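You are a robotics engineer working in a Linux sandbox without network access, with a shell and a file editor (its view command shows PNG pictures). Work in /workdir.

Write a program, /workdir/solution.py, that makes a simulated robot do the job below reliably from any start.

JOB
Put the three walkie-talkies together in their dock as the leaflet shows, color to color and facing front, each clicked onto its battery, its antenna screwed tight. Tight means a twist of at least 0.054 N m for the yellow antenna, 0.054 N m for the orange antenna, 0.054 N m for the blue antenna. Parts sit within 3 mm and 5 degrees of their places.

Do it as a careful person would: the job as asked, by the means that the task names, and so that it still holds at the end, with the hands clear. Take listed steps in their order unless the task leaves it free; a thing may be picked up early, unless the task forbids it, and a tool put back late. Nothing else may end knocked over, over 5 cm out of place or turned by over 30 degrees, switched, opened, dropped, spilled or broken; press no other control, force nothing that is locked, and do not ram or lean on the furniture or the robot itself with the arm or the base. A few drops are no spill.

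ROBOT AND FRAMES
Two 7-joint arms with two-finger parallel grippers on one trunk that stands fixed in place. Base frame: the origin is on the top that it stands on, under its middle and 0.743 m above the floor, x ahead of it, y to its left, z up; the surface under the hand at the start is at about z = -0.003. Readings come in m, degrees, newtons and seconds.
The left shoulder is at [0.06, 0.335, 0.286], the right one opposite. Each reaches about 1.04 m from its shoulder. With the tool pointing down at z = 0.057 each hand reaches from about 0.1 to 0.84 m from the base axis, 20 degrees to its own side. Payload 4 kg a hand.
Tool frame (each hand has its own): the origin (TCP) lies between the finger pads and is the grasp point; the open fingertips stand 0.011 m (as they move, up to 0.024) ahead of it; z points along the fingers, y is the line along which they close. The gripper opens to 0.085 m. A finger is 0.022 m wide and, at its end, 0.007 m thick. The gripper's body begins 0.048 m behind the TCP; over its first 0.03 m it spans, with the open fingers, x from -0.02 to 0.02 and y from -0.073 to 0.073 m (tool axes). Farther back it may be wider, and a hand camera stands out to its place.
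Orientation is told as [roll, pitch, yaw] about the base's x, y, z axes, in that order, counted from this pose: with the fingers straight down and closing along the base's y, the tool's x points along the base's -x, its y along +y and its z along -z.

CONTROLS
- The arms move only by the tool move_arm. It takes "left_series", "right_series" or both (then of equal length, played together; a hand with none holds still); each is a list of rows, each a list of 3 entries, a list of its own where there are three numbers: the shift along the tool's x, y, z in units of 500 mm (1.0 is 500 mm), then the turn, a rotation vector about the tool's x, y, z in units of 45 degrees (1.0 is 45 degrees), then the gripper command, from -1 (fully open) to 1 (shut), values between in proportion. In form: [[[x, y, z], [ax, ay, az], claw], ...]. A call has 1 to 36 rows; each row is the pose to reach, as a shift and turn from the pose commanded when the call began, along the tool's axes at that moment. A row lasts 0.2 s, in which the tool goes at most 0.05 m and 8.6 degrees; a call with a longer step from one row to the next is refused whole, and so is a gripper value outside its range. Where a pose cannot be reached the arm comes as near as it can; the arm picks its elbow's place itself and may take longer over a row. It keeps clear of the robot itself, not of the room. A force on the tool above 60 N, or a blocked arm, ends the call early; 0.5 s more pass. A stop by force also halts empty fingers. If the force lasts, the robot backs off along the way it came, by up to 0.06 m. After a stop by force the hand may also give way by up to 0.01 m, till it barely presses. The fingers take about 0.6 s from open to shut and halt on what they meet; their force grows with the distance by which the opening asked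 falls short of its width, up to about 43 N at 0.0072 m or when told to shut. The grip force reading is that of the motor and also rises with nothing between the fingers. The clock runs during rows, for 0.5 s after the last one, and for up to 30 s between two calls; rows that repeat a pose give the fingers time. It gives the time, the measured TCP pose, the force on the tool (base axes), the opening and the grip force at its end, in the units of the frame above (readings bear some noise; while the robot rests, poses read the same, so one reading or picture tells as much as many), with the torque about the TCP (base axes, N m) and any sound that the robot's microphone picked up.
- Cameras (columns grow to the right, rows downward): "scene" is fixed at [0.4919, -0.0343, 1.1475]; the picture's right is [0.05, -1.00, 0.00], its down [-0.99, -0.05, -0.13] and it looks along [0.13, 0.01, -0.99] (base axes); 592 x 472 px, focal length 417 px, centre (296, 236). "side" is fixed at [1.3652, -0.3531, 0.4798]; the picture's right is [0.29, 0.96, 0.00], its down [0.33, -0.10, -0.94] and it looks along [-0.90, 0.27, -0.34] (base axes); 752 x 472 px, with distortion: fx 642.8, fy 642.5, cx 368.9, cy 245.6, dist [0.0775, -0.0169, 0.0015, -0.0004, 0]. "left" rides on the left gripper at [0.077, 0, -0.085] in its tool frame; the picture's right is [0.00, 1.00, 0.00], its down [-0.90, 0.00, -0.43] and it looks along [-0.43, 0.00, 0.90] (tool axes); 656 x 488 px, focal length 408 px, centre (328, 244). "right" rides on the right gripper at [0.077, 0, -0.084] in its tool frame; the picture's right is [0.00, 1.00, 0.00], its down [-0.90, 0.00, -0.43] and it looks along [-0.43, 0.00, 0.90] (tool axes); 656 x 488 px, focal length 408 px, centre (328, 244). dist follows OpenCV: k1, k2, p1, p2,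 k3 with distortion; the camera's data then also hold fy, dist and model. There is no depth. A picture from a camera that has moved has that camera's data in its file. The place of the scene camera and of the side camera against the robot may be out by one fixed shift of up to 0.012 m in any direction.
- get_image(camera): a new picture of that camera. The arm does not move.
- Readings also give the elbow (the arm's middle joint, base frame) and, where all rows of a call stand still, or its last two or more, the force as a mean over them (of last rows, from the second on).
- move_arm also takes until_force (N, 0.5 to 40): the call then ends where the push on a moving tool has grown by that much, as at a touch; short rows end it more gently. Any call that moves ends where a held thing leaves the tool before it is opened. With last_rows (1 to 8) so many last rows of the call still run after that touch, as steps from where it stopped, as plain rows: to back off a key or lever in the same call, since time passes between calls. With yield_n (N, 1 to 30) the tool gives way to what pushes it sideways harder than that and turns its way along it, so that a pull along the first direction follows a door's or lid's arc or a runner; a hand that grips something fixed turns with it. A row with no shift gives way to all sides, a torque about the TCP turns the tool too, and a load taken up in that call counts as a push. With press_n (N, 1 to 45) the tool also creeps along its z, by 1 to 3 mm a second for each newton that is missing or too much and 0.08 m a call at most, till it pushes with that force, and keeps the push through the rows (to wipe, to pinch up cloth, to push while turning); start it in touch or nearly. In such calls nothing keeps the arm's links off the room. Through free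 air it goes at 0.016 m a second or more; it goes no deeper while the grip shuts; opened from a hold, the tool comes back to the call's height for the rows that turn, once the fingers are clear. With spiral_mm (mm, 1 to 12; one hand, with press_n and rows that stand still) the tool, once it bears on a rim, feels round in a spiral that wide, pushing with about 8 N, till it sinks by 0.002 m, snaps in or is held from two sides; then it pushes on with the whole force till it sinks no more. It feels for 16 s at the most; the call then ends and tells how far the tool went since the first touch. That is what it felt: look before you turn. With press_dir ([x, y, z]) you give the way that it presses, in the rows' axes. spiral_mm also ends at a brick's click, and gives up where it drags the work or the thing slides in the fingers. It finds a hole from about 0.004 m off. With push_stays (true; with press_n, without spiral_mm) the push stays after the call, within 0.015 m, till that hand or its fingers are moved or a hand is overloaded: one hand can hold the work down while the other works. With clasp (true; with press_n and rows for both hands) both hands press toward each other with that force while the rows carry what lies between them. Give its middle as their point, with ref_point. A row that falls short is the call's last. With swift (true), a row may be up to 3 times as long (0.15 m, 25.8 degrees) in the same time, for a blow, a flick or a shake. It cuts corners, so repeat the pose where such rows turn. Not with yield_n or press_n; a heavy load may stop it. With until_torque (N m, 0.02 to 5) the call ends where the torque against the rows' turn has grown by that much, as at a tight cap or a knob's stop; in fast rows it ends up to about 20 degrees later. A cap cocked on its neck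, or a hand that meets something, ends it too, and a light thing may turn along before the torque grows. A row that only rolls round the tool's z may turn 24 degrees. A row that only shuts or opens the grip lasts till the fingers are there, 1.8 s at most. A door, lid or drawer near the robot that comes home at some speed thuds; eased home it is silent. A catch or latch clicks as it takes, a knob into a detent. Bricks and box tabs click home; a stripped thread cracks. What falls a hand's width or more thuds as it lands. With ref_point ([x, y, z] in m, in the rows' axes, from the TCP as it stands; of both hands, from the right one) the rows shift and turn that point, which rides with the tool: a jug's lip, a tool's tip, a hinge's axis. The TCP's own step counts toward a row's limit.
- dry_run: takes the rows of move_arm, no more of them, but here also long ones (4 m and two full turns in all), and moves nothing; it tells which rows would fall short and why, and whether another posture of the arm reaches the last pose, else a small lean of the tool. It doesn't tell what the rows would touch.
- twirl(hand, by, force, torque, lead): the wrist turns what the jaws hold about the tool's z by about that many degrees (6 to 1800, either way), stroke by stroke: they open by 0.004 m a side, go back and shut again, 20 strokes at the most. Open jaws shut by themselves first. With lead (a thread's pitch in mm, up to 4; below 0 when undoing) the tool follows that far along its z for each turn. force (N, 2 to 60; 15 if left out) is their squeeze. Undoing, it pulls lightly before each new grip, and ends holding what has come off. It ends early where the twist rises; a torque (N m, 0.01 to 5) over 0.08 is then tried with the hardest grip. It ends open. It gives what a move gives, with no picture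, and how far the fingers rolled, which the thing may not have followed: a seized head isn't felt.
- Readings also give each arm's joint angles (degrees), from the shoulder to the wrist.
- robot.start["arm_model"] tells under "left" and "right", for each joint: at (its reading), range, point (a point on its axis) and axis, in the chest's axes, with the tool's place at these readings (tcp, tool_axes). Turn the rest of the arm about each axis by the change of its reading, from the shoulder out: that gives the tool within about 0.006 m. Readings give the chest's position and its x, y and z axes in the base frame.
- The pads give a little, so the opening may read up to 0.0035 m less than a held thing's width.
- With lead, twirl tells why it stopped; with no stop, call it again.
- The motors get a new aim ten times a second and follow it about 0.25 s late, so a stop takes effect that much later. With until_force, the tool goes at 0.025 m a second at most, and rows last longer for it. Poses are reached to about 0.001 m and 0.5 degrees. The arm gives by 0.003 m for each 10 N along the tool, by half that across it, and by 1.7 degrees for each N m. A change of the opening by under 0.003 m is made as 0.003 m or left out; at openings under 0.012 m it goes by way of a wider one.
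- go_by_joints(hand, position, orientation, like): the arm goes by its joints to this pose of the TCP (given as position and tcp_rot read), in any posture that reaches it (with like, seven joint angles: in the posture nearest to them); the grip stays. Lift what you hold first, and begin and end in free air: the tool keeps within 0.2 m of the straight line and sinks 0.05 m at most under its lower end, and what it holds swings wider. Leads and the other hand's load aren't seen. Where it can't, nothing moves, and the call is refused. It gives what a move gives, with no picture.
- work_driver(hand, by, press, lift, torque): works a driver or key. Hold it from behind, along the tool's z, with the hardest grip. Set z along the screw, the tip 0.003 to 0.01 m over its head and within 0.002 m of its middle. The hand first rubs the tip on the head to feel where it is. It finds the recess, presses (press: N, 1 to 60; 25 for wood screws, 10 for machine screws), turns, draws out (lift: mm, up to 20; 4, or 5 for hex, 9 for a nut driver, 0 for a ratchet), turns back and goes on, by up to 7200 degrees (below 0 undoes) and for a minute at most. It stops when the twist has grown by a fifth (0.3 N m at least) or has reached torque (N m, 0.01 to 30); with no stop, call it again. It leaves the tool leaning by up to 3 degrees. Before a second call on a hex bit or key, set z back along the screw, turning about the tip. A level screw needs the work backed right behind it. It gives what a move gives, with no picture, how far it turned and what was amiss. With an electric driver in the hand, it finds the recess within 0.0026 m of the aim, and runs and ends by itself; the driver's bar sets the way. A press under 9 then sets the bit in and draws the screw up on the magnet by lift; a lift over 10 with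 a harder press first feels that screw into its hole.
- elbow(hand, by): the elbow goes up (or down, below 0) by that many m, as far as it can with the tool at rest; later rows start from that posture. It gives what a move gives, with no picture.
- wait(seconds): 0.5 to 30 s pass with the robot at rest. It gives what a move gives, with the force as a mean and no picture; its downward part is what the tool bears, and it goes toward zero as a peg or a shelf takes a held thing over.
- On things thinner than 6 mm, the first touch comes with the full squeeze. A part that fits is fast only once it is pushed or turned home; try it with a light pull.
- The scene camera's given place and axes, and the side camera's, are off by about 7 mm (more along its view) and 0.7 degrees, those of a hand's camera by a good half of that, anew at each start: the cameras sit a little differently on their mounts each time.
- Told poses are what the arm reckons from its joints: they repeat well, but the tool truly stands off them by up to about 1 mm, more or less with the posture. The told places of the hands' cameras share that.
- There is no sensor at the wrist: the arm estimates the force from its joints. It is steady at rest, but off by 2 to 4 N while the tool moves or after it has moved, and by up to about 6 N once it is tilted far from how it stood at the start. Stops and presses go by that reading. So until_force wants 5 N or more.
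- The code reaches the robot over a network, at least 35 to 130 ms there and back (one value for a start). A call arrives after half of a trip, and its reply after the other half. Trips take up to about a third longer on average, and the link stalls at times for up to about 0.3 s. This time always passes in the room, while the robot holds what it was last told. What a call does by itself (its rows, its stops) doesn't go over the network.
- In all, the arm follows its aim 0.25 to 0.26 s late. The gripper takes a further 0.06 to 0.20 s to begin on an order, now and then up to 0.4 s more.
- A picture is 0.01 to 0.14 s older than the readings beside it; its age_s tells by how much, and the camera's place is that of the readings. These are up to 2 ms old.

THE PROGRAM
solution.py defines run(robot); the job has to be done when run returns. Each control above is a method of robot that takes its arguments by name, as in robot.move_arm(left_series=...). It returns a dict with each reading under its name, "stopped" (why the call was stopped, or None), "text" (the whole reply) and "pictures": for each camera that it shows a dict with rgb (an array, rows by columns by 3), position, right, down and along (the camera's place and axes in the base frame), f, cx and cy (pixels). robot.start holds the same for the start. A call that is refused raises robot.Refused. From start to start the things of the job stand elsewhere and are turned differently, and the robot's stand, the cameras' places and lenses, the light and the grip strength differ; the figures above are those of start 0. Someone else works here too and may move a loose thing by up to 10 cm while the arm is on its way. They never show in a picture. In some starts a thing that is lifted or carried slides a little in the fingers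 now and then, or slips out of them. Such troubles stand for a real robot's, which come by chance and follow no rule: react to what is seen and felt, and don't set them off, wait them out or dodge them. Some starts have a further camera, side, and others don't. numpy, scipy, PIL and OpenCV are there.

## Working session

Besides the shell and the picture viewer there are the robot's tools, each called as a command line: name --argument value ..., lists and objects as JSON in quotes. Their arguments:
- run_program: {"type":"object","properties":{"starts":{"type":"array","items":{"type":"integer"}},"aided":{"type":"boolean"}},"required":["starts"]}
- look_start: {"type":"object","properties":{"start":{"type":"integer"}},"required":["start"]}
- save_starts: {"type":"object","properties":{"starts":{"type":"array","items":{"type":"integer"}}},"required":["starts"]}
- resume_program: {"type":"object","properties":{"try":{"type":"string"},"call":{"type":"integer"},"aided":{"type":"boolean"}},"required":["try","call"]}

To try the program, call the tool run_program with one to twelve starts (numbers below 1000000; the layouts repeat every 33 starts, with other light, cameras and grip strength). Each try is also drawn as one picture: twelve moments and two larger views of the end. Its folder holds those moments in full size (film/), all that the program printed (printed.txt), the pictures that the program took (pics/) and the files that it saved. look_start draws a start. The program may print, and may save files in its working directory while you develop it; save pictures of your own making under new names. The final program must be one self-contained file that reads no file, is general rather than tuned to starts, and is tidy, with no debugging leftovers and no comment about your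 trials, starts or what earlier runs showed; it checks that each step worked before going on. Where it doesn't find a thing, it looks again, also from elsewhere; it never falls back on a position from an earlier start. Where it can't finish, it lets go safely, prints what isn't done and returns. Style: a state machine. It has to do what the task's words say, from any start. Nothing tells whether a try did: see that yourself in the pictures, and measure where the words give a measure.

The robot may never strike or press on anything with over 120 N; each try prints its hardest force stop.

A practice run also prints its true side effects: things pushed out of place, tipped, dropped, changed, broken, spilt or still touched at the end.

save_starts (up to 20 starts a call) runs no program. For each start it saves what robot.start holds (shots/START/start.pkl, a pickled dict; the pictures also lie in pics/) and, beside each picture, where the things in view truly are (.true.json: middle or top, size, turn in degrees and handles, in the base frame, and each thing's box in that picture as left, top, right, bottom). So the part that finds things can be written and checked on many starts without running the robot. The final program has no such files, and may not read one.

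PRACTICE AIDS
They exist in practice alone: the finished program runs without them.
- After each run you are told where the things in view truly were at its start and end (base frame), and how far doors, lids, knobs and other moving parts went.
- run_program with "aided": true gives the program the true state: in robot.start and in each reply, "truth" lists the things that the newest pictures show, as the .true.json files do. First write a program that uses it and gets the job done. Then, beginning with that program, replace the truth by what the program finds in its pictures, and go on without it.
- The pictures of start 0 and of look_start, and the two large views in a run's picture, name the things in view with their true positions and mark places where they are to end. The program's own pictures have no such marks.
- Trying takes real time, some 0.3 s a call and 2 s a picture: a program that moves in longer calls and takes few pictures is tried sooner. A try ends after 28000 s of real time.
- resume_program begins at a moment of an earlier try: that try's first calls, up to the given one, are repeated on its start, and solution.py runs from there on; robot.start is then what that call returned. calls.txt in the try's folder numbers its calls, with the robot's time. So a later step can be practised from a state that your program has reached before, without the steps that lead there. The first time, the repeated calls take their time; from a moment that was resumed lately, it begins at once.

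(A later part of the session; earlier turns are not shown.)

```bash
cd /workdir
mkdir -p dev/src; cat > dev/src/00_head.py <<'E'
"""Assemble three walkie-talkies in their dock: batteries, then radios, then antennas.

Things are found by fitting their known shapes to the hand cameras' pictures. A planner picks
the arm and the grasp, and sets a part down on the way if it has to be stood up, turned or
handed over. The class Job at the end is the state machine that runs and checks the steps.

Lengths are in metres, angles in radians; a pose is a 4 x 4 matrix in the base frame.
"""
import itertools
from collections import Counter, namedtuple
from enum import Enum

import cv2
import numpy as np
from scipy.spatial.transform import Rotation

DEG = np.pi / 180
X, Y, Z = np.eye(3)
TOOL_DOWN = np.diag([-1.0, 1.0, -1.0, 1.0])


class Setback(Exception):
    """A step did not work; the state machine decides how to go on."""


# ---------------------------------------------------------------- geometry

def shift(offset):
    pose = np.eye(4)
    pose[:3, 3] = offset
    return pose


def turn(rotation_vector):
    pose = np.eye(4)
    pose[:3, :3] = cv2.Rodrigues(np.asarray(rotation_vector, float))[0]
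    return pose


def nudge(step):
    """The pose of a shift step[:3] with a turn step[3:]."""
    return shift(step[:3]) @ turn(step[3:])


def step_of(pose):
    return np.r_[pose[:3, 3], Rotation.from_matrix(pose[:3, :3]).as_rotvec()]


def between(first, second):
    """The second pose as seen from the first."""
    return np.linalg.inv(first) @ second


def gap(first, second):
    """Distance and angle between two poses."""
    step = step_of(between(first, second))
    return np.linalg.norm(step[:3]), np.linalg.norm(step[3:])


def apply(pose, points):
    """Points carried by one pose or by each of a stack of poses."""
    return points @ np.swapaxes(pose[..., :3, :3], -1, -2) + pose[..., None, :3, 3]


def unit(vectors):
    return vectors / np.maximum(np.linalg.norm(vectors, axis=-1, keepdims=True), 1e-12)


def dot(first, second):
    return np.sum(first * second, axis=-1)


def wrap(angle):
    return (angle + np.pi) % (2 * np.pi) - np.pi


def bearing(vector):
    return np.arctan2(vector[..., 1], vector[..., 0])


def angle_about(axis, first, second):
    return np.arctan2(dot(axis, np.cross(first, second)), dot(first, second))


def ramp(value, zero, one):
    return np.clip((value - zero) / (one - zero), 0, 1)


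class Block:
    """A box that the hand has to keep clear of, given by two corners in its own frame."""

    def __init__(self, pose, low, high):
        self.pose = pose @ shift(np.add(low, high) / 2)
        self.half = np.subtract(high, low) / 2

    def distance(self, points):
        beyond = np.abs((points - self.pose[:3, 3]) @ self.pose[:3, :3]) - self.half
        return np.linalg.norm(np.maximum(beyond, 0), axis=-1) + np.minimum(beyond.max(-1), 0)


def clearance(poses, balls, blocks):
    """For each pose, the least room between the blocks and balls (x, y, z, radius) riding on it."""
    centres = apply(poses, balls[:, :3])
    room = np.full(centres.shape[:-2], np.inf)
    for block in blocks:
        room = np.minimum(room, (block.distance(centres) - balls[:, 3]).min(-1))
    return room
E
cat > dev/src/40_arm.py <<'E'


# ---------------------------------------------------------------- arms

WIDE_OPEN = 0.085


def fingertip_lead(opening):
    """How far the fingertips stand ahead of the TCP; they swing on links of 57.5 mm."""
    return np.sqrt(0.0575 ** 2 - (0.037 - (WIDE_OPEN - opening) / 2) ** 2) - 0.033


def hand_balls(opening):
    """Balls that cover fingers, gripper, camera and wrist, in the tool frame."""
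    tip, pad = fingertip_lead(opening), opening / 2
    finger = [(0.0075, pad + 0.004, tip - 0.0035, 0.0045), (0, pad + 0.004, tip - 0.0035, 0.0045),
              (0.007, pad + 0.005, tip - 0.012, 0.0055), (0.006, pad + 0.007, tip - 0.021, 0.007),
              (0.006, pad + 0.008, tip - 0.033, 0.008), (0.004, pad + 0.019, tip - 0.051, 0.014),
              (0.008, pad / 2 + 0.02, -0.06, 0.013), (0, pad / 3 + 0.044, -0.072, 0.018),
              (0, 0.035, -0.095, 0.03)]
    balls = {(sx * x, sy * y, z, r) for x, y, z, r in finger for sx in (-1, 1) for sy in (-1, 1)}
    balls |= {(0, 0, -0.105, 0.043), (0, 0, -0.15, 0.05), (0, 0, -0.2, 0.05), (0, 0, -0.255, 0.055),
              (0, 0, -0.31, 0.065), (0.055, 0, -0.12, 0.025)}
    for side in (-1, 1):
        balls |= {(0.083, side * 0.01, -0.098, 0.028), (0.058, side * 0.025, -0.17, 0.035)}
    return np.array(sorted(balls))


class Arm:
    """One arm: its readings, what it can reach, and its moves."""

    def __init__(self, robot, side):
        self.robot, self.side = robot, side
        model = robot.start["arm_model"][side]
        joints = np.array(model["point"] + [model["tcp"]])
        self.shoulder = joints[1] + robot.start["chest position"]
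        self.upper, self.fore, self.hand = np.linalg.norm(joints[3::2] - joints[1:7:2], axis=1)
        self.roll_sign = np.sign(np.dot(model["axis"][6], joints[7] - joints[5]))
        self.asked_opening = WIDE_OPEN
        self.lens_error = np.eye(4)
        self.calibrated = False
        self.note(robot.start)

    def note(self, reply):
        def reading(name):
            return np.array(reply[f"{self.side}_{name}"])

        tilt = Rotation.from_euler("xyz", reading("tcp_rot"), degrees=True).as_rotvec()
        self.pose = shift(reading("position")) @ turn(tilt) @ TOOL_DOWN
        self.joints = reading("joint angles") * DEG
        self.force, self.moment = reading("contact_force"), reading("moment")
        self.opening = float(reading("opening"))
        self.stopped, self.heard = reply["stopped"], str(reply.get("heard", ""))

    def posture(self, poses):
        """Shoulder-to-wrist distance, heading and three wrist angles with the elbow up."""
        tool_x, tool_z = poses[..., :3, 0], poses[..., :3, 2]
        wrist = poses[..., :3, 3] - self.hand * tool_z - self.shoulder
        stretch, heading = np.linalg.norm(wrist, axis=-1), bearing(wrist)
        cosine = (stretch ** 2 + self.fore ** 2 - self.upper ** 2) / (2 * stretch * self.fore)
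        slope = np.arcsin(wrist[..., 2] / stretch) - np.arccos(np.clip(cosine, -1, 1))
        outward = unit(wrist * [1, 1, 0])
        forearm = outward * np.cos(slope)[..., None] + Z * np.sin(slope)[..., None]
        hinge = unit(np.cross(forearm, tool_z))
        return (stretch, heading, angle_about(forearm, np.cross(Z, outward), hinge),
                angle_about(hinge, forearm, tool_z),
                angle_about(tool_z, np.cross(tool_z, hinge), tool_x))

    def strain(self, poses, slack=0.0):
        """How awkward each pose is: 0 at ease, infinite out of reach. Slack widens the limits."""
        stretch, heading, swing, bend, roll = self.posture(poses)
        longest = self.upper + self.fore
        loads = np.stack([(stretch - longest + 0.06) / 0.048, (0.31 - stretch) / 0.052,
                          (np.abs(heading) - 130 * DEG) / (40 * DEG),
                          (np.abs(swing) - 60 * DEG) / (55 * DEG),
                          (bend - 98 * DEG) / (15 * DEG), (32 * DEG - bend) / (20 * DEG)])
        cost = (np.maximum(loads, 0) ** 2).sum(0) + 0.6 * ramp(np.abs(roll), np.pi / 2, np.pi) ** 2
        return np.where(loads.max(0) > 1 + slack, np.inf, cost)

    def to_polar(self, pose):
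        """A pose as radius, heading and height about the shoulder, lean (two numbers) and yaw."""
        offset = pose[:3, 3] - self.shoulder
        local = turn(-Z * bearing(offset)) @ pose
        lean = unit(np.cross(-Z, local[:3, 2])) * np.arccos(np.clip(-local[2, 2], -1, 1))
        yaw = bearing((turn(-lean) @ local)[:3, 0])
        return np.array([np.hypot(*offset[:2]), bearing(offset), offset[2], *lean[:2], yaw])

    def from_polar(self, polar):
        radius, heading, height, lean_x, lean_y, yaw = polar
        return (shift(self.shoulder) @ turn(Z * heading) @ shift([radius, 0, height])
                @ turn([lean_x, lean_y, 0]) @ turn(Z * (yaw + np.pi)) @ TOOL_DOWN)

    def routes(self, goal):
        """Ways round the shoulder to the goal that the joints allow, the lowest first."""
        first, last = self.to_polar(self.pose), self.to_polar(goal)
        near = wrap(last[5] - first[5])
        for rise, upright in itertools.product((None, 0, 0.04, 0.08, 0.14, 0.2, 0.27), (0, 1)):
            for spin in (near, near - np.sign(near) * 2 * np.pi):
                last[5] = first[5] + spin
                corners = np.array([first, first, (first + last) / 2, last, last])
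                if rise is not None:
                    corners[1:4, 2] = max(first[2], last[2]) + rise
                if upright:
                    corners[2, 3:5] = 0
                way = [first]
                for start, end in zip(corners, corners[1:]):
                    count = np.abs((end - start) / [0.03, 0.03 / end[0], 0.03, 0.1, 0.1, 0.12]).max()
                    way.extend(np.linspace(start, end, int(np.ceil(count)) + 1)[1:])
                way = np.array([self.from_polar(polar) for polar in way])
                roll = np.unwrap(np.r_[self.roll_sign * self.joints[6], self.posture(way)[4]])
                if abs(roll[-1]) < 195 * DEG and np.isfinite(self.strain(way[2:], 0.2)).all():
                    yield way
                    break

    def rows(self, poses, start):
        steps = [step_of(between(start, pose)) for pose in poses]
        claw = float(np.clip(1 - 2 * self.asked_opening / WIDE_OPEN, -1, 1))
        return {f"{self.side}_series": [[(step[:3] / 0.5).tolist(),
                                         (step[3:] / (45 * DEG)).tolist(), claw] for step in steps]}

    def follow(self, corners, stride=0.045, swing=8.3 * DEG, **options):
        """Go in straight lines through the poses; False if the move was stopped."""
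        poses = [self.pose]
        for corner in corners:
            start = poses[-1]
            count = max(1, int(np.ceil(np.max(np.divide(gap(start, corner), (stride, swing))))))
            step = step_of(between(start, corner))
            poses += [start @ nudge(step * (i + 1) / count) for i in range(count)]
        for i in range(1, len(poses), 36):
            self.note(self.robot.move_arm(**self.rows(poses[i:i + 36], poses[i - 1]), **options))
            if self.stopped:
                return False
        return True

    def can_follow(self, way):
        picks = np.unique(np.linspace(0, len(way) - 1, 24).round().astype(int))
        return "short" not in self.robot.dry_run(**self.rows(way[picks], self.pose))["text"]

    def set_fingers(self, opening):
        self.asked_opening = opening
        self.follow([self.pose])

    def raise_elbow(self):
        self.note(self.robot.elbow(hand=self.side, by=0.25))

    def rest(self):
        self.note(self.robot.wait(seconds=0.5))
E
cat > dev/collect.py <<'E'

import pickle, time
LENS=shift([0.077,0,-0.085])@np.array([[0,-0.9031,-0.4295,0],[1,0,0,0],[0,-0.4295,0.9031,0],[0,0,0,1]])
def run(robot):
    t0=time.time()
    A={s:Arm(robot,s) for s in('left','right')}; T={}; log=[]
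    def snap(c,tag):
        o=robot.get_image(camera=c)
        for t in o['truth']: T[t['name']]=t
        log.append(dict(pic=dict(o['pictures'][c]),cam=c,tag=tag,T=dict(T),tool=A[c].pose if c in A else None,opening=A[c].opening if c in A else None))
    for t in robot.start['truth']: T[t['name']]=t
    def blocks():
        B=[Block(np.eye(4),[-.1,-.06,0],[.06,.06,1])]+[Block(shift(a.shoulder),[-.06,-.06,-.3],[.06,.06,.1]) for a in A.values()]
        for t in T.values():
            s=np.array(t['size'])/2
            if t['tilt']>45: s=np.array([.05,.05,.016])
            B.append(Block(shift(t['centre'])@turn(Z*t['yaw']*DEG),-s,s))
        return B
    def travel(a,goal):
        for way in a.routes(goal):
            c=clearance(way,hand_balls(a.asked_opening),blocks())
            if c.min()>=min(0.02,c[0],c[-1])-0.001:
                t1=time.time()
                if not a.can_follow(way): print('dry',robot.dry_run(**a.rows(way[-1:],a.pose))['text']); continue
                t2=time.time()
                a.follow(way[1:]); print(a.side,a.stopped,np.round(gap(a.pose,goal),4),np.round(a.joints/DEG),np.round(np.array(a.posture(a.pose))[1:]/DEG),round(t2-t1,1),round(time.time()-t0)); return True
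        print('no route'); return False
    def park(a):
        if abs(a.joints[2])>50*DEG:
            try: a.raise_elbow(); print('elbow',np.round(a.joints/DEG),a.stopped,round(time.time()-t0))
            except robot.Refused as e: print(e)
        travel(a,a.from_polar([0.38,np.sign(a.shoulder[1])*60*DEG,0.1,0,0,np.clip(a.to_polar(a.pose)[5],-1.5,1.5)]))
    def look(a,target,dist,tag,yaw=None,lean=(0,0,0)):
        P=[];pen=[]
        for y in np.arange(24)*15*DEG:
            for k in (0,15,30,-15):
                out=unit((np.array(target)-a.shoulder)*[1,1,0])
                R=turn(np.cross(out,Z)*k*DEG)@turn(Z*y)@TOOL_DOWN@turn(np.array(lean)*DEG)
                P.append(shift(target)@R@shift(-apply(LENS,np.array([[0,-0.08*dist,dist]]))[0]))
                pen.append(abs(k)/15+(abs(wrap(y-yaw))*3 if yaw is not None else gap(P[-1],a.pose)[1]*0.3))
        P=np.array(P); c=a.strain(P)+pen+np.where(clearance(P,hand_balls(0.085),blocks())<0.015,np.inf,0)
        if np.isfinite(c.min()) and travel(a,P[c.argmin()]): snap(a.side,tag)
    for a in A.values(): a.follow([shift(Z*max(0.001,0.36-a.pose[2,3]))@a.pose]); park(a)
    snap('scene','park')
    if 'side' in robot.start['pictures']: snap('side','park')
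    d=T['walkie-talkie dock']; D=shift(d['centre'])@turn(Z*d['yaw']*DEG)@shift(Z*0.021)
    for s in ('right','left'):
        a=A[s]
        if s=='right':
            look(a,apply(D,np.array([[0,0.05,0]]))[0],0.52,'high'); y=bearing(-a.pose[:3,0])
            look(a,apply(D,np.array([[-0.1,0.12,0]]))[0],0.52,'high',y)
            look(a,apply(D,np.array([[-0.2,0.15,0]]))[0],0.52,'high',y)
        az=bearing(D[:3,3]-a.shoulder)+np.pi
        sg=1 if a.to_polar(a.pose)[5]>0 else -1
        for y,dist,lean in ((100,0.28,(0,0,0)),(50,0.2,(15,0,0)),(0,0.26,(0,22,0)),(-50,0.2,(-15,0,0)),(-100,0.18,(0,0,0))):
            look(a,D[:3,3],dist,'cal',az+sg*y*DEG,lean)
        kinds=('battery','antenna') if s=='right' else ('walkie-talkie',)
        c=np.mean([t['centre'] for n,t in T.items() if n.endswith(kinds)],0)
        look(a,c,0.38,'tray'); y=bearing(-a.pose[:3,0])
        for i,col in enumerate(('yellow','orange','blue')):
            a.asked_opening=(0.085,0.055,0.035)[i]
            look(a,T[col+' '+kinds[-1 if i==2 else 0]]['centre'],0.21,'near',y+sg*(i+1)*50*DEG)
        a.asked_opening=0.085
        if s=='right': park(a)
    for l in log: l['pic']['rgb']=cv2.imencode('.png',l['pic']['rgb'])[1]
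    pickle.dump(log,open('log.pkl','wb')); print('real',time.time()-t0)
E
cat dev/src/00_head.py dev/src/40_arm.py dev/collect.py > solution.py
```

```text
(no output)
```

run_program --starts '[11,16]' --aided true

```text
start 11: the program ran to its end; ended at 83 s after 74 calls; force stops 0; side effects: none; picture: runs/012_start11/film.png
truly, at the start (base frame, m): yellow battery middle [0.515, -0.104, 0.033], turned -85.0 degrees; orange battery middle [0.43, -0.104, 0.033], turned 37.0 degrees; blue battery middle [0.606, -0.086, 0.033], turned 89.0 degrees; yellow walkie-talkie middle [0.488, 0.388, 0.046], turned 106.0 degrees; yellow antenna middle [0.605, -0.166, 0.038], turned 89.0 degrees; orange walkie-talkie middle [0.553, 0.469, 0.046], turned 106.0 degrees; orange antenna middle [0.52, -0.164, 0.038], turned 89.0 degrees; blue walkie-talkie middle [0.633, 0.431, 0.016], turned -53.0 degrees; blue antenna middle [0.435, -0.162, 0.038], turned 89.0 degrees; walkie-talkie dock middle [0.501, 0.146, 0.017], turned 84.0 degrees; battery tray middle [0.521, -0.119, 0.004], turned 89.0 degrees; walkie-talkie leaflet middle [0.246, -0.055, 0.129], turned 87.0 degrees
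truly, at the end (base frame, m): yellow battery middle [0.515, -0.104, 0.033], turned -85.0 degrees; orange battery middle [0.43, -0.104, 0.033], turned 37.0 degrees; blue battery middle [0.606, -0.086, 0.033], turned 89.0 degrees; yellow walkie-talkie middle [0.488, 0.388, 0.046], turned 106.0 degrees; yellow antenna middle [0.605, -0.166, 0.038], turned 89.0 degrees; orange walkie-talkie middle [0.553, 0.469, 0.046], turned 106.0 degrees; orange antenna middle [0.52, -0.164, 0.038], turned 89.0 degrees; blue walkie-talkie middle [0.633, 0.431, 0.016], turned -53.0 degrees; blue antenna middle [0.435, -0.162, 0.038], turned 89.0 degrees; walkie-talkie tray middle [0.561, 0.44, 0.002], turned 106.0 degrees; walkie-talkie dock middle [0.501, 0.146, 0.017], turned 84.0 degrees
left None [0.0014 0.0044] [-41.  10.  24.  82.  -4.  89.  91.] [60. -0. 89. 86.] 0.1 4
elbow [-33.  15. -47.  84.  11.  85. 166.] None 5
right None [0.0009 0.0027] [-64.   9.  -4.  82.   0.  89.  86.] [-60.   0.  89. -86.] 0.1 9
right None [0.0023 0.0087] [ 29.  28. -20.  50.   8.  89. -60.] [39.  3. 89. 55.] 0.2 14
right None [0.0012 0.0039] [ 18.   9. -21.  76.  -0.  81. -54.] [36.  4. 82. 51.] 0.1 16
right None [0.0007 0.0035] [ 24.  23. -20.  55.   8. 104. -56.] [ 35.   0. 104.  50.] 0.1 17
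right None [0.0014 0.0017] [  42.   52.   -9.   43.    7.   86. -108.] [ 45.  -0.  87. 105.] 0.1 19
right None [0.0008 0.0055] [ 25.  48. -30.  73.  13.  52. -51.] [40. 15. 53. 32.] 0.1 21
right None [0.0009 0.002 ] [ 28.  36. -32.  89.  32.  41. -28.] [48. -2. 37.  4.] 0.1 23
right None [0.001  0.0035] [ 37.  50. -35.  71.  45.  64.   9.] [ 55. -15.  55. -28.] 0.1 25
right None [0.0006 0.003 ] [ 30.  64. -51.  49.  45.  82.  84.] [  46.    0.   75. -104.] 0.1 28
right None [0.0017 0.0017] [ -7.  36. -66.  78.  32.  86.  94.] [  30.    0.   79. -120.] 0.1 30
right None [0.0015 0.0025] [ -0.  45. -47.  86.  35.  64.  52.] [ 26.   0.  57. -79.] 0.1 32
right None [0.0008 0.0072] [ 10.  31. -32. 102.  21.  52.  -6.] [ 32.  -1.  50. -13.] 0.1 34
right None [0.0011 0.0049] [  8.  26. -22. 107.  12.  49. -36.] [24.  0. 48. 24.] 0.1 36
right None [0.0029 0.0026] [-48.   9.  16.  82.  -2.  89. -21.] [-60.  -0.  89.  25.] 0.1 39
left None [0.0025 0.0052] [ 18.  28. -10.  88.   5.  65.  90.] [-26.   0.  65.  94.] 0.2 43
left None [0.0006 0.0074] [ 37.  25.   8. 112.  13.  33.  34.] [-32.  20.  34.  27.] 0.1 45
left None [0.0005 0.0035] [ 24.  13.   6. 121. -14.  25.  23.] [-20.  -9.  25.  18.] 0.1 47
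left None [0.0011 0.0074] [ 27.  26.  18. 112. -31.  38. -18.] [-15. -19.  34. -30.] 0.1 49
left None [0.0013 0.0058] [ 47.  38.  37.  96. -27.  55. -75.] [ -25.    0.   50. -100.] 0.1 51
left None [0.0019 0.0025] [  3.  35.  40.  64. -22.  88. -42.] [ 17.  -0.  85. -58.] 0.1 54
left None [0.0004 0.0052] [ 12.  27.  28. 104. -16.  52.  -7.] [  7.   0.  51. -23.] 0.1 55
left None [0.0006 0.0078] [-8. 36. 13. 86. -9. 60. 53.] [16. -0. 59. 46.] 0.1 58
left None [0.0007 0.0065] [-10.  46.   1.  71.  -0.  63.  86.] [10.  0. 63. 85.] 0.1 59
real 60.09148621559143

start 16: the program ran to its end; ended at 79 s after 87 calls; force stops 0; side effects: none; picture: runs/012_start16/film.png
truly, at the start (base frame, m): yellow battery middle [0.678, -0.255, 0.034], turned 109.0 degrees; orange battery middle [0.587, -0.283, 0.034], turned 123.0 degrees; blue battery middle [0.728, -0.19, 0.034], turned 123.0 degrees; yellow walkie-talkie middle [0.243, 0.1, 0.047], turned 133.0 degrees; yellow antenna middle [0.773, -0.256, 0.039], turned 123.0 degrees; orange walkie-talkie middle [0.264, 0.202, 0.047], turned 133.0 degrees; orange antenna middle [0.702, -0.303, 0.039], turned 123.0 degrees; blue walkie-talkie middle [0.367, 0.217, 0.047], turned 133.0 degrees; blue antenna middle [0.631, -0.35, 0.039], turned 123.0 degrees; walkie-talkie leaflet middle [0.388, -0.491, 0.13], turned 130.0 degrees; walkie-talkie dock middle [0.411, -0.061, 0.018], turned 131.0 degrees; battery tray middle [0.677, -0.266, 0.005], turned 123.0 degrees; walkie-talkie tray middle [0.285, 0.18, 0.003], turned 133.0 degrees
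truly, at the end (base frame, m): yellow battery middle [0.678, -0.255, 0.034], turned 109.0 degrees; orange battery middle [0.587, -0.283, 0.034], turned 123.0 degrees; blue battery middle [0.728, -0.19, 0.034], turned 123.0 degrees; yellow walkie-talkie middle [0.243, 0.1, 0.047], turned 133.0 degrees; yellow antenna middle [0.773, -0.256, 0.039], turned 123.0 degrees; orange walkie-talkie middle [0.264, 0.202, 0.047], turned 133.0 degrees; orange antenna middle [0.702, -0.303, 0.039], turned 123.0 degrees; blue walkie-talkie middle [0.367, 0.217, 0.047], turned 133.0 degrees; blue antenna middle [0.631, -0.35, 0.039], turned 123.0 degrees; walkie-talkie tray middle [0.285, 0.18, 0.003], turned 133.0 degrees; walkie-talkie dock middle [0.411, -0.061, 0.018], turned 131.0 degrees; walkie-talkie leaflet middle [0.388, -0.491, 0.13], turned 130.0 degrees
d would fall short: row 1 (row 1: joint 6, 7 at its end (1 is at the shoulder); short by 0.059 m and 5.0 degrees; another posture of the arm reaches the last pose)
dry right hand would fall short: row 1 (row 1: joint 6, 7 at its end (1 is at the shoulder); short by 0.059 m and 5.0 degrees; another posture of the arm reaches the last pose)
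dry right hand would fall short: row 1 (row 1: joint 6, 7 at its end (1 is at the shoulder); short by 0.059 m and 5.0 degrees; another posture of the arm reaches the last pose)
no route
right None [0.0016 0.0089] [  20.  -10.    4.   91.    1.   99. -166.] [ 16.  -0.  99. 166.] 0.1 18
right None [0.0016 0.0082] [  12.   -6.   18.   87.    1.   98. -145.] [ -7.   0.  98. 143.] 0.1 19
right None [0.0015 0.0058] [ 34.  23.  -1.  95.   0.  62. -95.] [35. -0. 62. 95.] 0.1 22
right None [0.0009 0.0039] [ 14.  23. -19. 117.  -6.  30. -40.] [29. 21. 31. 27.] 0.1 24
right None [0.0004 0.0061] [  2.  11. -35. 126.   6.  24.   5.] [ 34.  11.  24. -21.] 0.1 26
right None [0.001  0.0052] [ 26.  25. -28. 117.  40.  37.   8.] [ 48. -22.  32. -24.] 0.1 28
right None [0.0006 0.0058] [  6.  40. -47. 101.  35.  55.  67.] [ 37.  -0.  47. -98.] 0.1 30
right None [0.0018 0.0078] [ -7.  47. -47.  45.  33.  97. 110.] [  10.    0.   92. -125.] 0.1 32
right None [0.0012 0.0063] [ -8.  55. -37.  57.  31.  76.  67.] [  7.  -0.  71. -83.] 0.1 34
right None [0.0008 0.008 ] [-10.  40. -25.  83.  19.  61.  10.] [  6.  -0.  58. -24.] 0.1 36
right None [0.0012 0.0043] [ -9.  44. -13.  72.  10.  65. -20.] [-2.  0. 64. 13.] 0.1 38
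right None [0.0026 0.0054] [-55.  10.   6.  81.  -1.  89. -12.] [-60.  -0.  89.  14.] 0.1 42
left None [0.0034 0.01  ] [ 34.  36. -28.  78.  17.  70.  86.] [-51.   0.  69.  99.] 0.2 47
left None [0.0003 0.0127] [ 48.  30. -10. 103.  23.  38.  32.] [-55.  15.  37.  39.] 0.1 49
left None [0.0017 0.0039] [ 50.  18.   0. 114.   4.  26.  -8.] [-50.   5.  27. -10.] 0.1 51
left None [0.0006 0.0043] [ 41.  31.   3. 102. -20.  40. -25.] [-40. -18.  40. -27.] 0.1 53
left None [0.0011 0.0039] [ 63.  40.  23.  86. -18.  57. -80.] [-50.  -0.  56. -95.] 0.1 55
left None [0.0022 0.0072] [ 52.  -2.  29. 107.   1.  75. -69.] [-24.   0.  75. -69.] 0.1 57
left None [0.0015 0.0039] [ 66.  11.  17. 127.  -5.  43. -46.] [-53.  -0.  43. -53.] 0.1 59
left None [0.0005 0.0076] [ 45.   4.  15. 135.  -2.  41.  31.] [-33.  -1.  41.  28.] 0.1 61
left None [0.0006 0.0017] [ 31.  15.  14. 121.  -5.  45.  91.] [-21.   0.  44.  84.] 0.1 64
real 64.43923950195312
```

```bash
cd /workdir; df -h . | tail -1; ls runs; cat runs/*_start11/printed.txt | cut -c1-250
```

```text
/dev/vda        252G  1.8G   80G   3% /
002_start1
004_start0
005_start0
006_start0
007_start0
008_start0
009_start0
010_start0
011_start0
012_start11
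012_start16
left None [0.0014 0.0044] [-41.  10.  24.  82.  -4.  89.  91.] [60. -0. 89. 86.] 0.1 4
elbow [-33.  15. -47.  84.  11.  85. 166.] None 5
right None [0.0009 0.0027] [-64.   9.  -4.  82.   0.  89.  86.] [-60.   0.  89. -86.] 0.1 9
right None [0.0023 0.0087] [ 29.  28. -20.  50.   8.  89. -60.] [39.  3. 89. 55.] 0.2 14
right None [0.0012 0.0039] [ 18.   9. -21.  76.  -0.  81. -54.] [36.  4. 82. 51.] 0.1 16
right None [0.0007 0.0035] [ 24.  23. -20.  55.   8. 104. -56.] [ 35.   0. 104.  50.] 0.1 17
right None [0.0014 0.0017] [  42.   52.   -9.   43.    7.   86. -108.] [ 45.  -0.  87. 105.] 0.1 19
right None [0.0008 0.0055] [ 25.  48. -30.  73.  13.  52. -51.] [40. 15. 53. 32.] 0.1 21
right None [0.0009 0.002 ] [ 28.  36. -32.  89.  32.  41. -28.] [48. -2. 37.  4.] 0.1 23
right None [0.001  0.0035] [ 37.  50. -35.  71.  45.  64.   9.] [ 55. -15.  55. -28.] 0.1 25
right None [0.0006 0.003 ] [ 30.  64. -51.  49.  45.  82.  84.] [  46.    0.   75. -104.] 0.1 28
right None [0.0017 0.0017] [ -7.  36. -66.  78.  32.  86.  94.] [  30.    0.   79. -120.] 0.1 30
right None [0.0015 0.0025] [ -0.  45. -47.  86.  35.  64.  52.] [ 26.   0.  57. -79.] 0.1 32
right None [0.0008 0.0072] [ 10.  31. -32. 102.  21.  52.  -6.] [ 32.  -1.  50. -13.] 0.1 34
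right None [0.0011 0.0049] [  8.  26. -22. 107.  12.  49. -36.] [24.  0. 48. 24.] 0.1 36
right None [0.0029 0.0026] [-48.   9.  16.  82.  -2.  89. -21.] [-60.  -0.  89.  25.] 0.1 39
left None [0.0025 0.0052] [ 18.  28. -10.  88.   5.  65.  90.] [-26.   0.  65.  94.] 0.2 43
left None [0.0006 0.0074] [ 37.  25.   8. 112.  13.  33.  34.] [-32.  20.  34.  27.] 0.1 45
left None [0.0005 0.0035] [ 24.  13.   6. 121. -14.  25.  23.] [-20.  -9.  25.  18.] 0.1 47
left None [0.0011 0.0074] [ 27.  26.  18. 112. -31.  38. -18.] [-15. -19.  34. -30.] 0.1 49
left None [0.0013 0.0058] [ 47.  38.  37.  96. -27.  55. -75.] [ -25.    0.   50. -100.] 0.1 51
left None [0.0019 0.0025] [  3.  35.  40.  64. -22.  88. -42.] [ 17.  -0.  85. -58.] 0.1 54
left None [0.0004 0.0052] [ 12.  27.  28. 104. -16.  52.  -7.] [  7.   0.  51. -23.] 0.1 55
left None [0.0006 0.0078] [-8. 36. 13. 86. -9. 60. 53.] [16. -0. 59. 46.] 0.1 58
left None [0.0007 0.0065] [-10.  46.   1.  71.  -0.  63.  86.] [10.  0. 63. 85.] 0.1 59
real 60.09148621559143
```

```bash
cd /workdir; python3 - <<'E'
import re
s=open('dev/src/40_arm.py').read()
s=s.replace("abs(roll[-1]) < 195 * DEG","abs(roll[-1]) < 182 * DEG").replace("""                    yield way
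                    break
""","""                    yield way
""")
s=s.replace("""(bend - 98 * DEG) / (15 * DEG), (32 * DEG - bend) / (20 * DEG)])""","""(bend - 98 * DEG) / (15 * DEG), (32 * DEG - bend) / (20 * DEG),
                          (np.abs(roll) - 150 * DEG) / (22 * DEG)])""")
open('dev/src/40_arm.py','w').write(s)
s=open('dev/collect.py').read()
s=s.replace("import pickle, time\n","import pickle, time\n_f=open('dbg.txt','w')\ndef print(*a):\n    _f.write(' '.join(map(str,a))+'\\n'); _f.flush()\n")
open('dev/collect.py','w').write(s)
E
cat dev/src/00_head.py dev/src/40_arm.py dev/collect.py > solution.py
```

```text
(no output)
```

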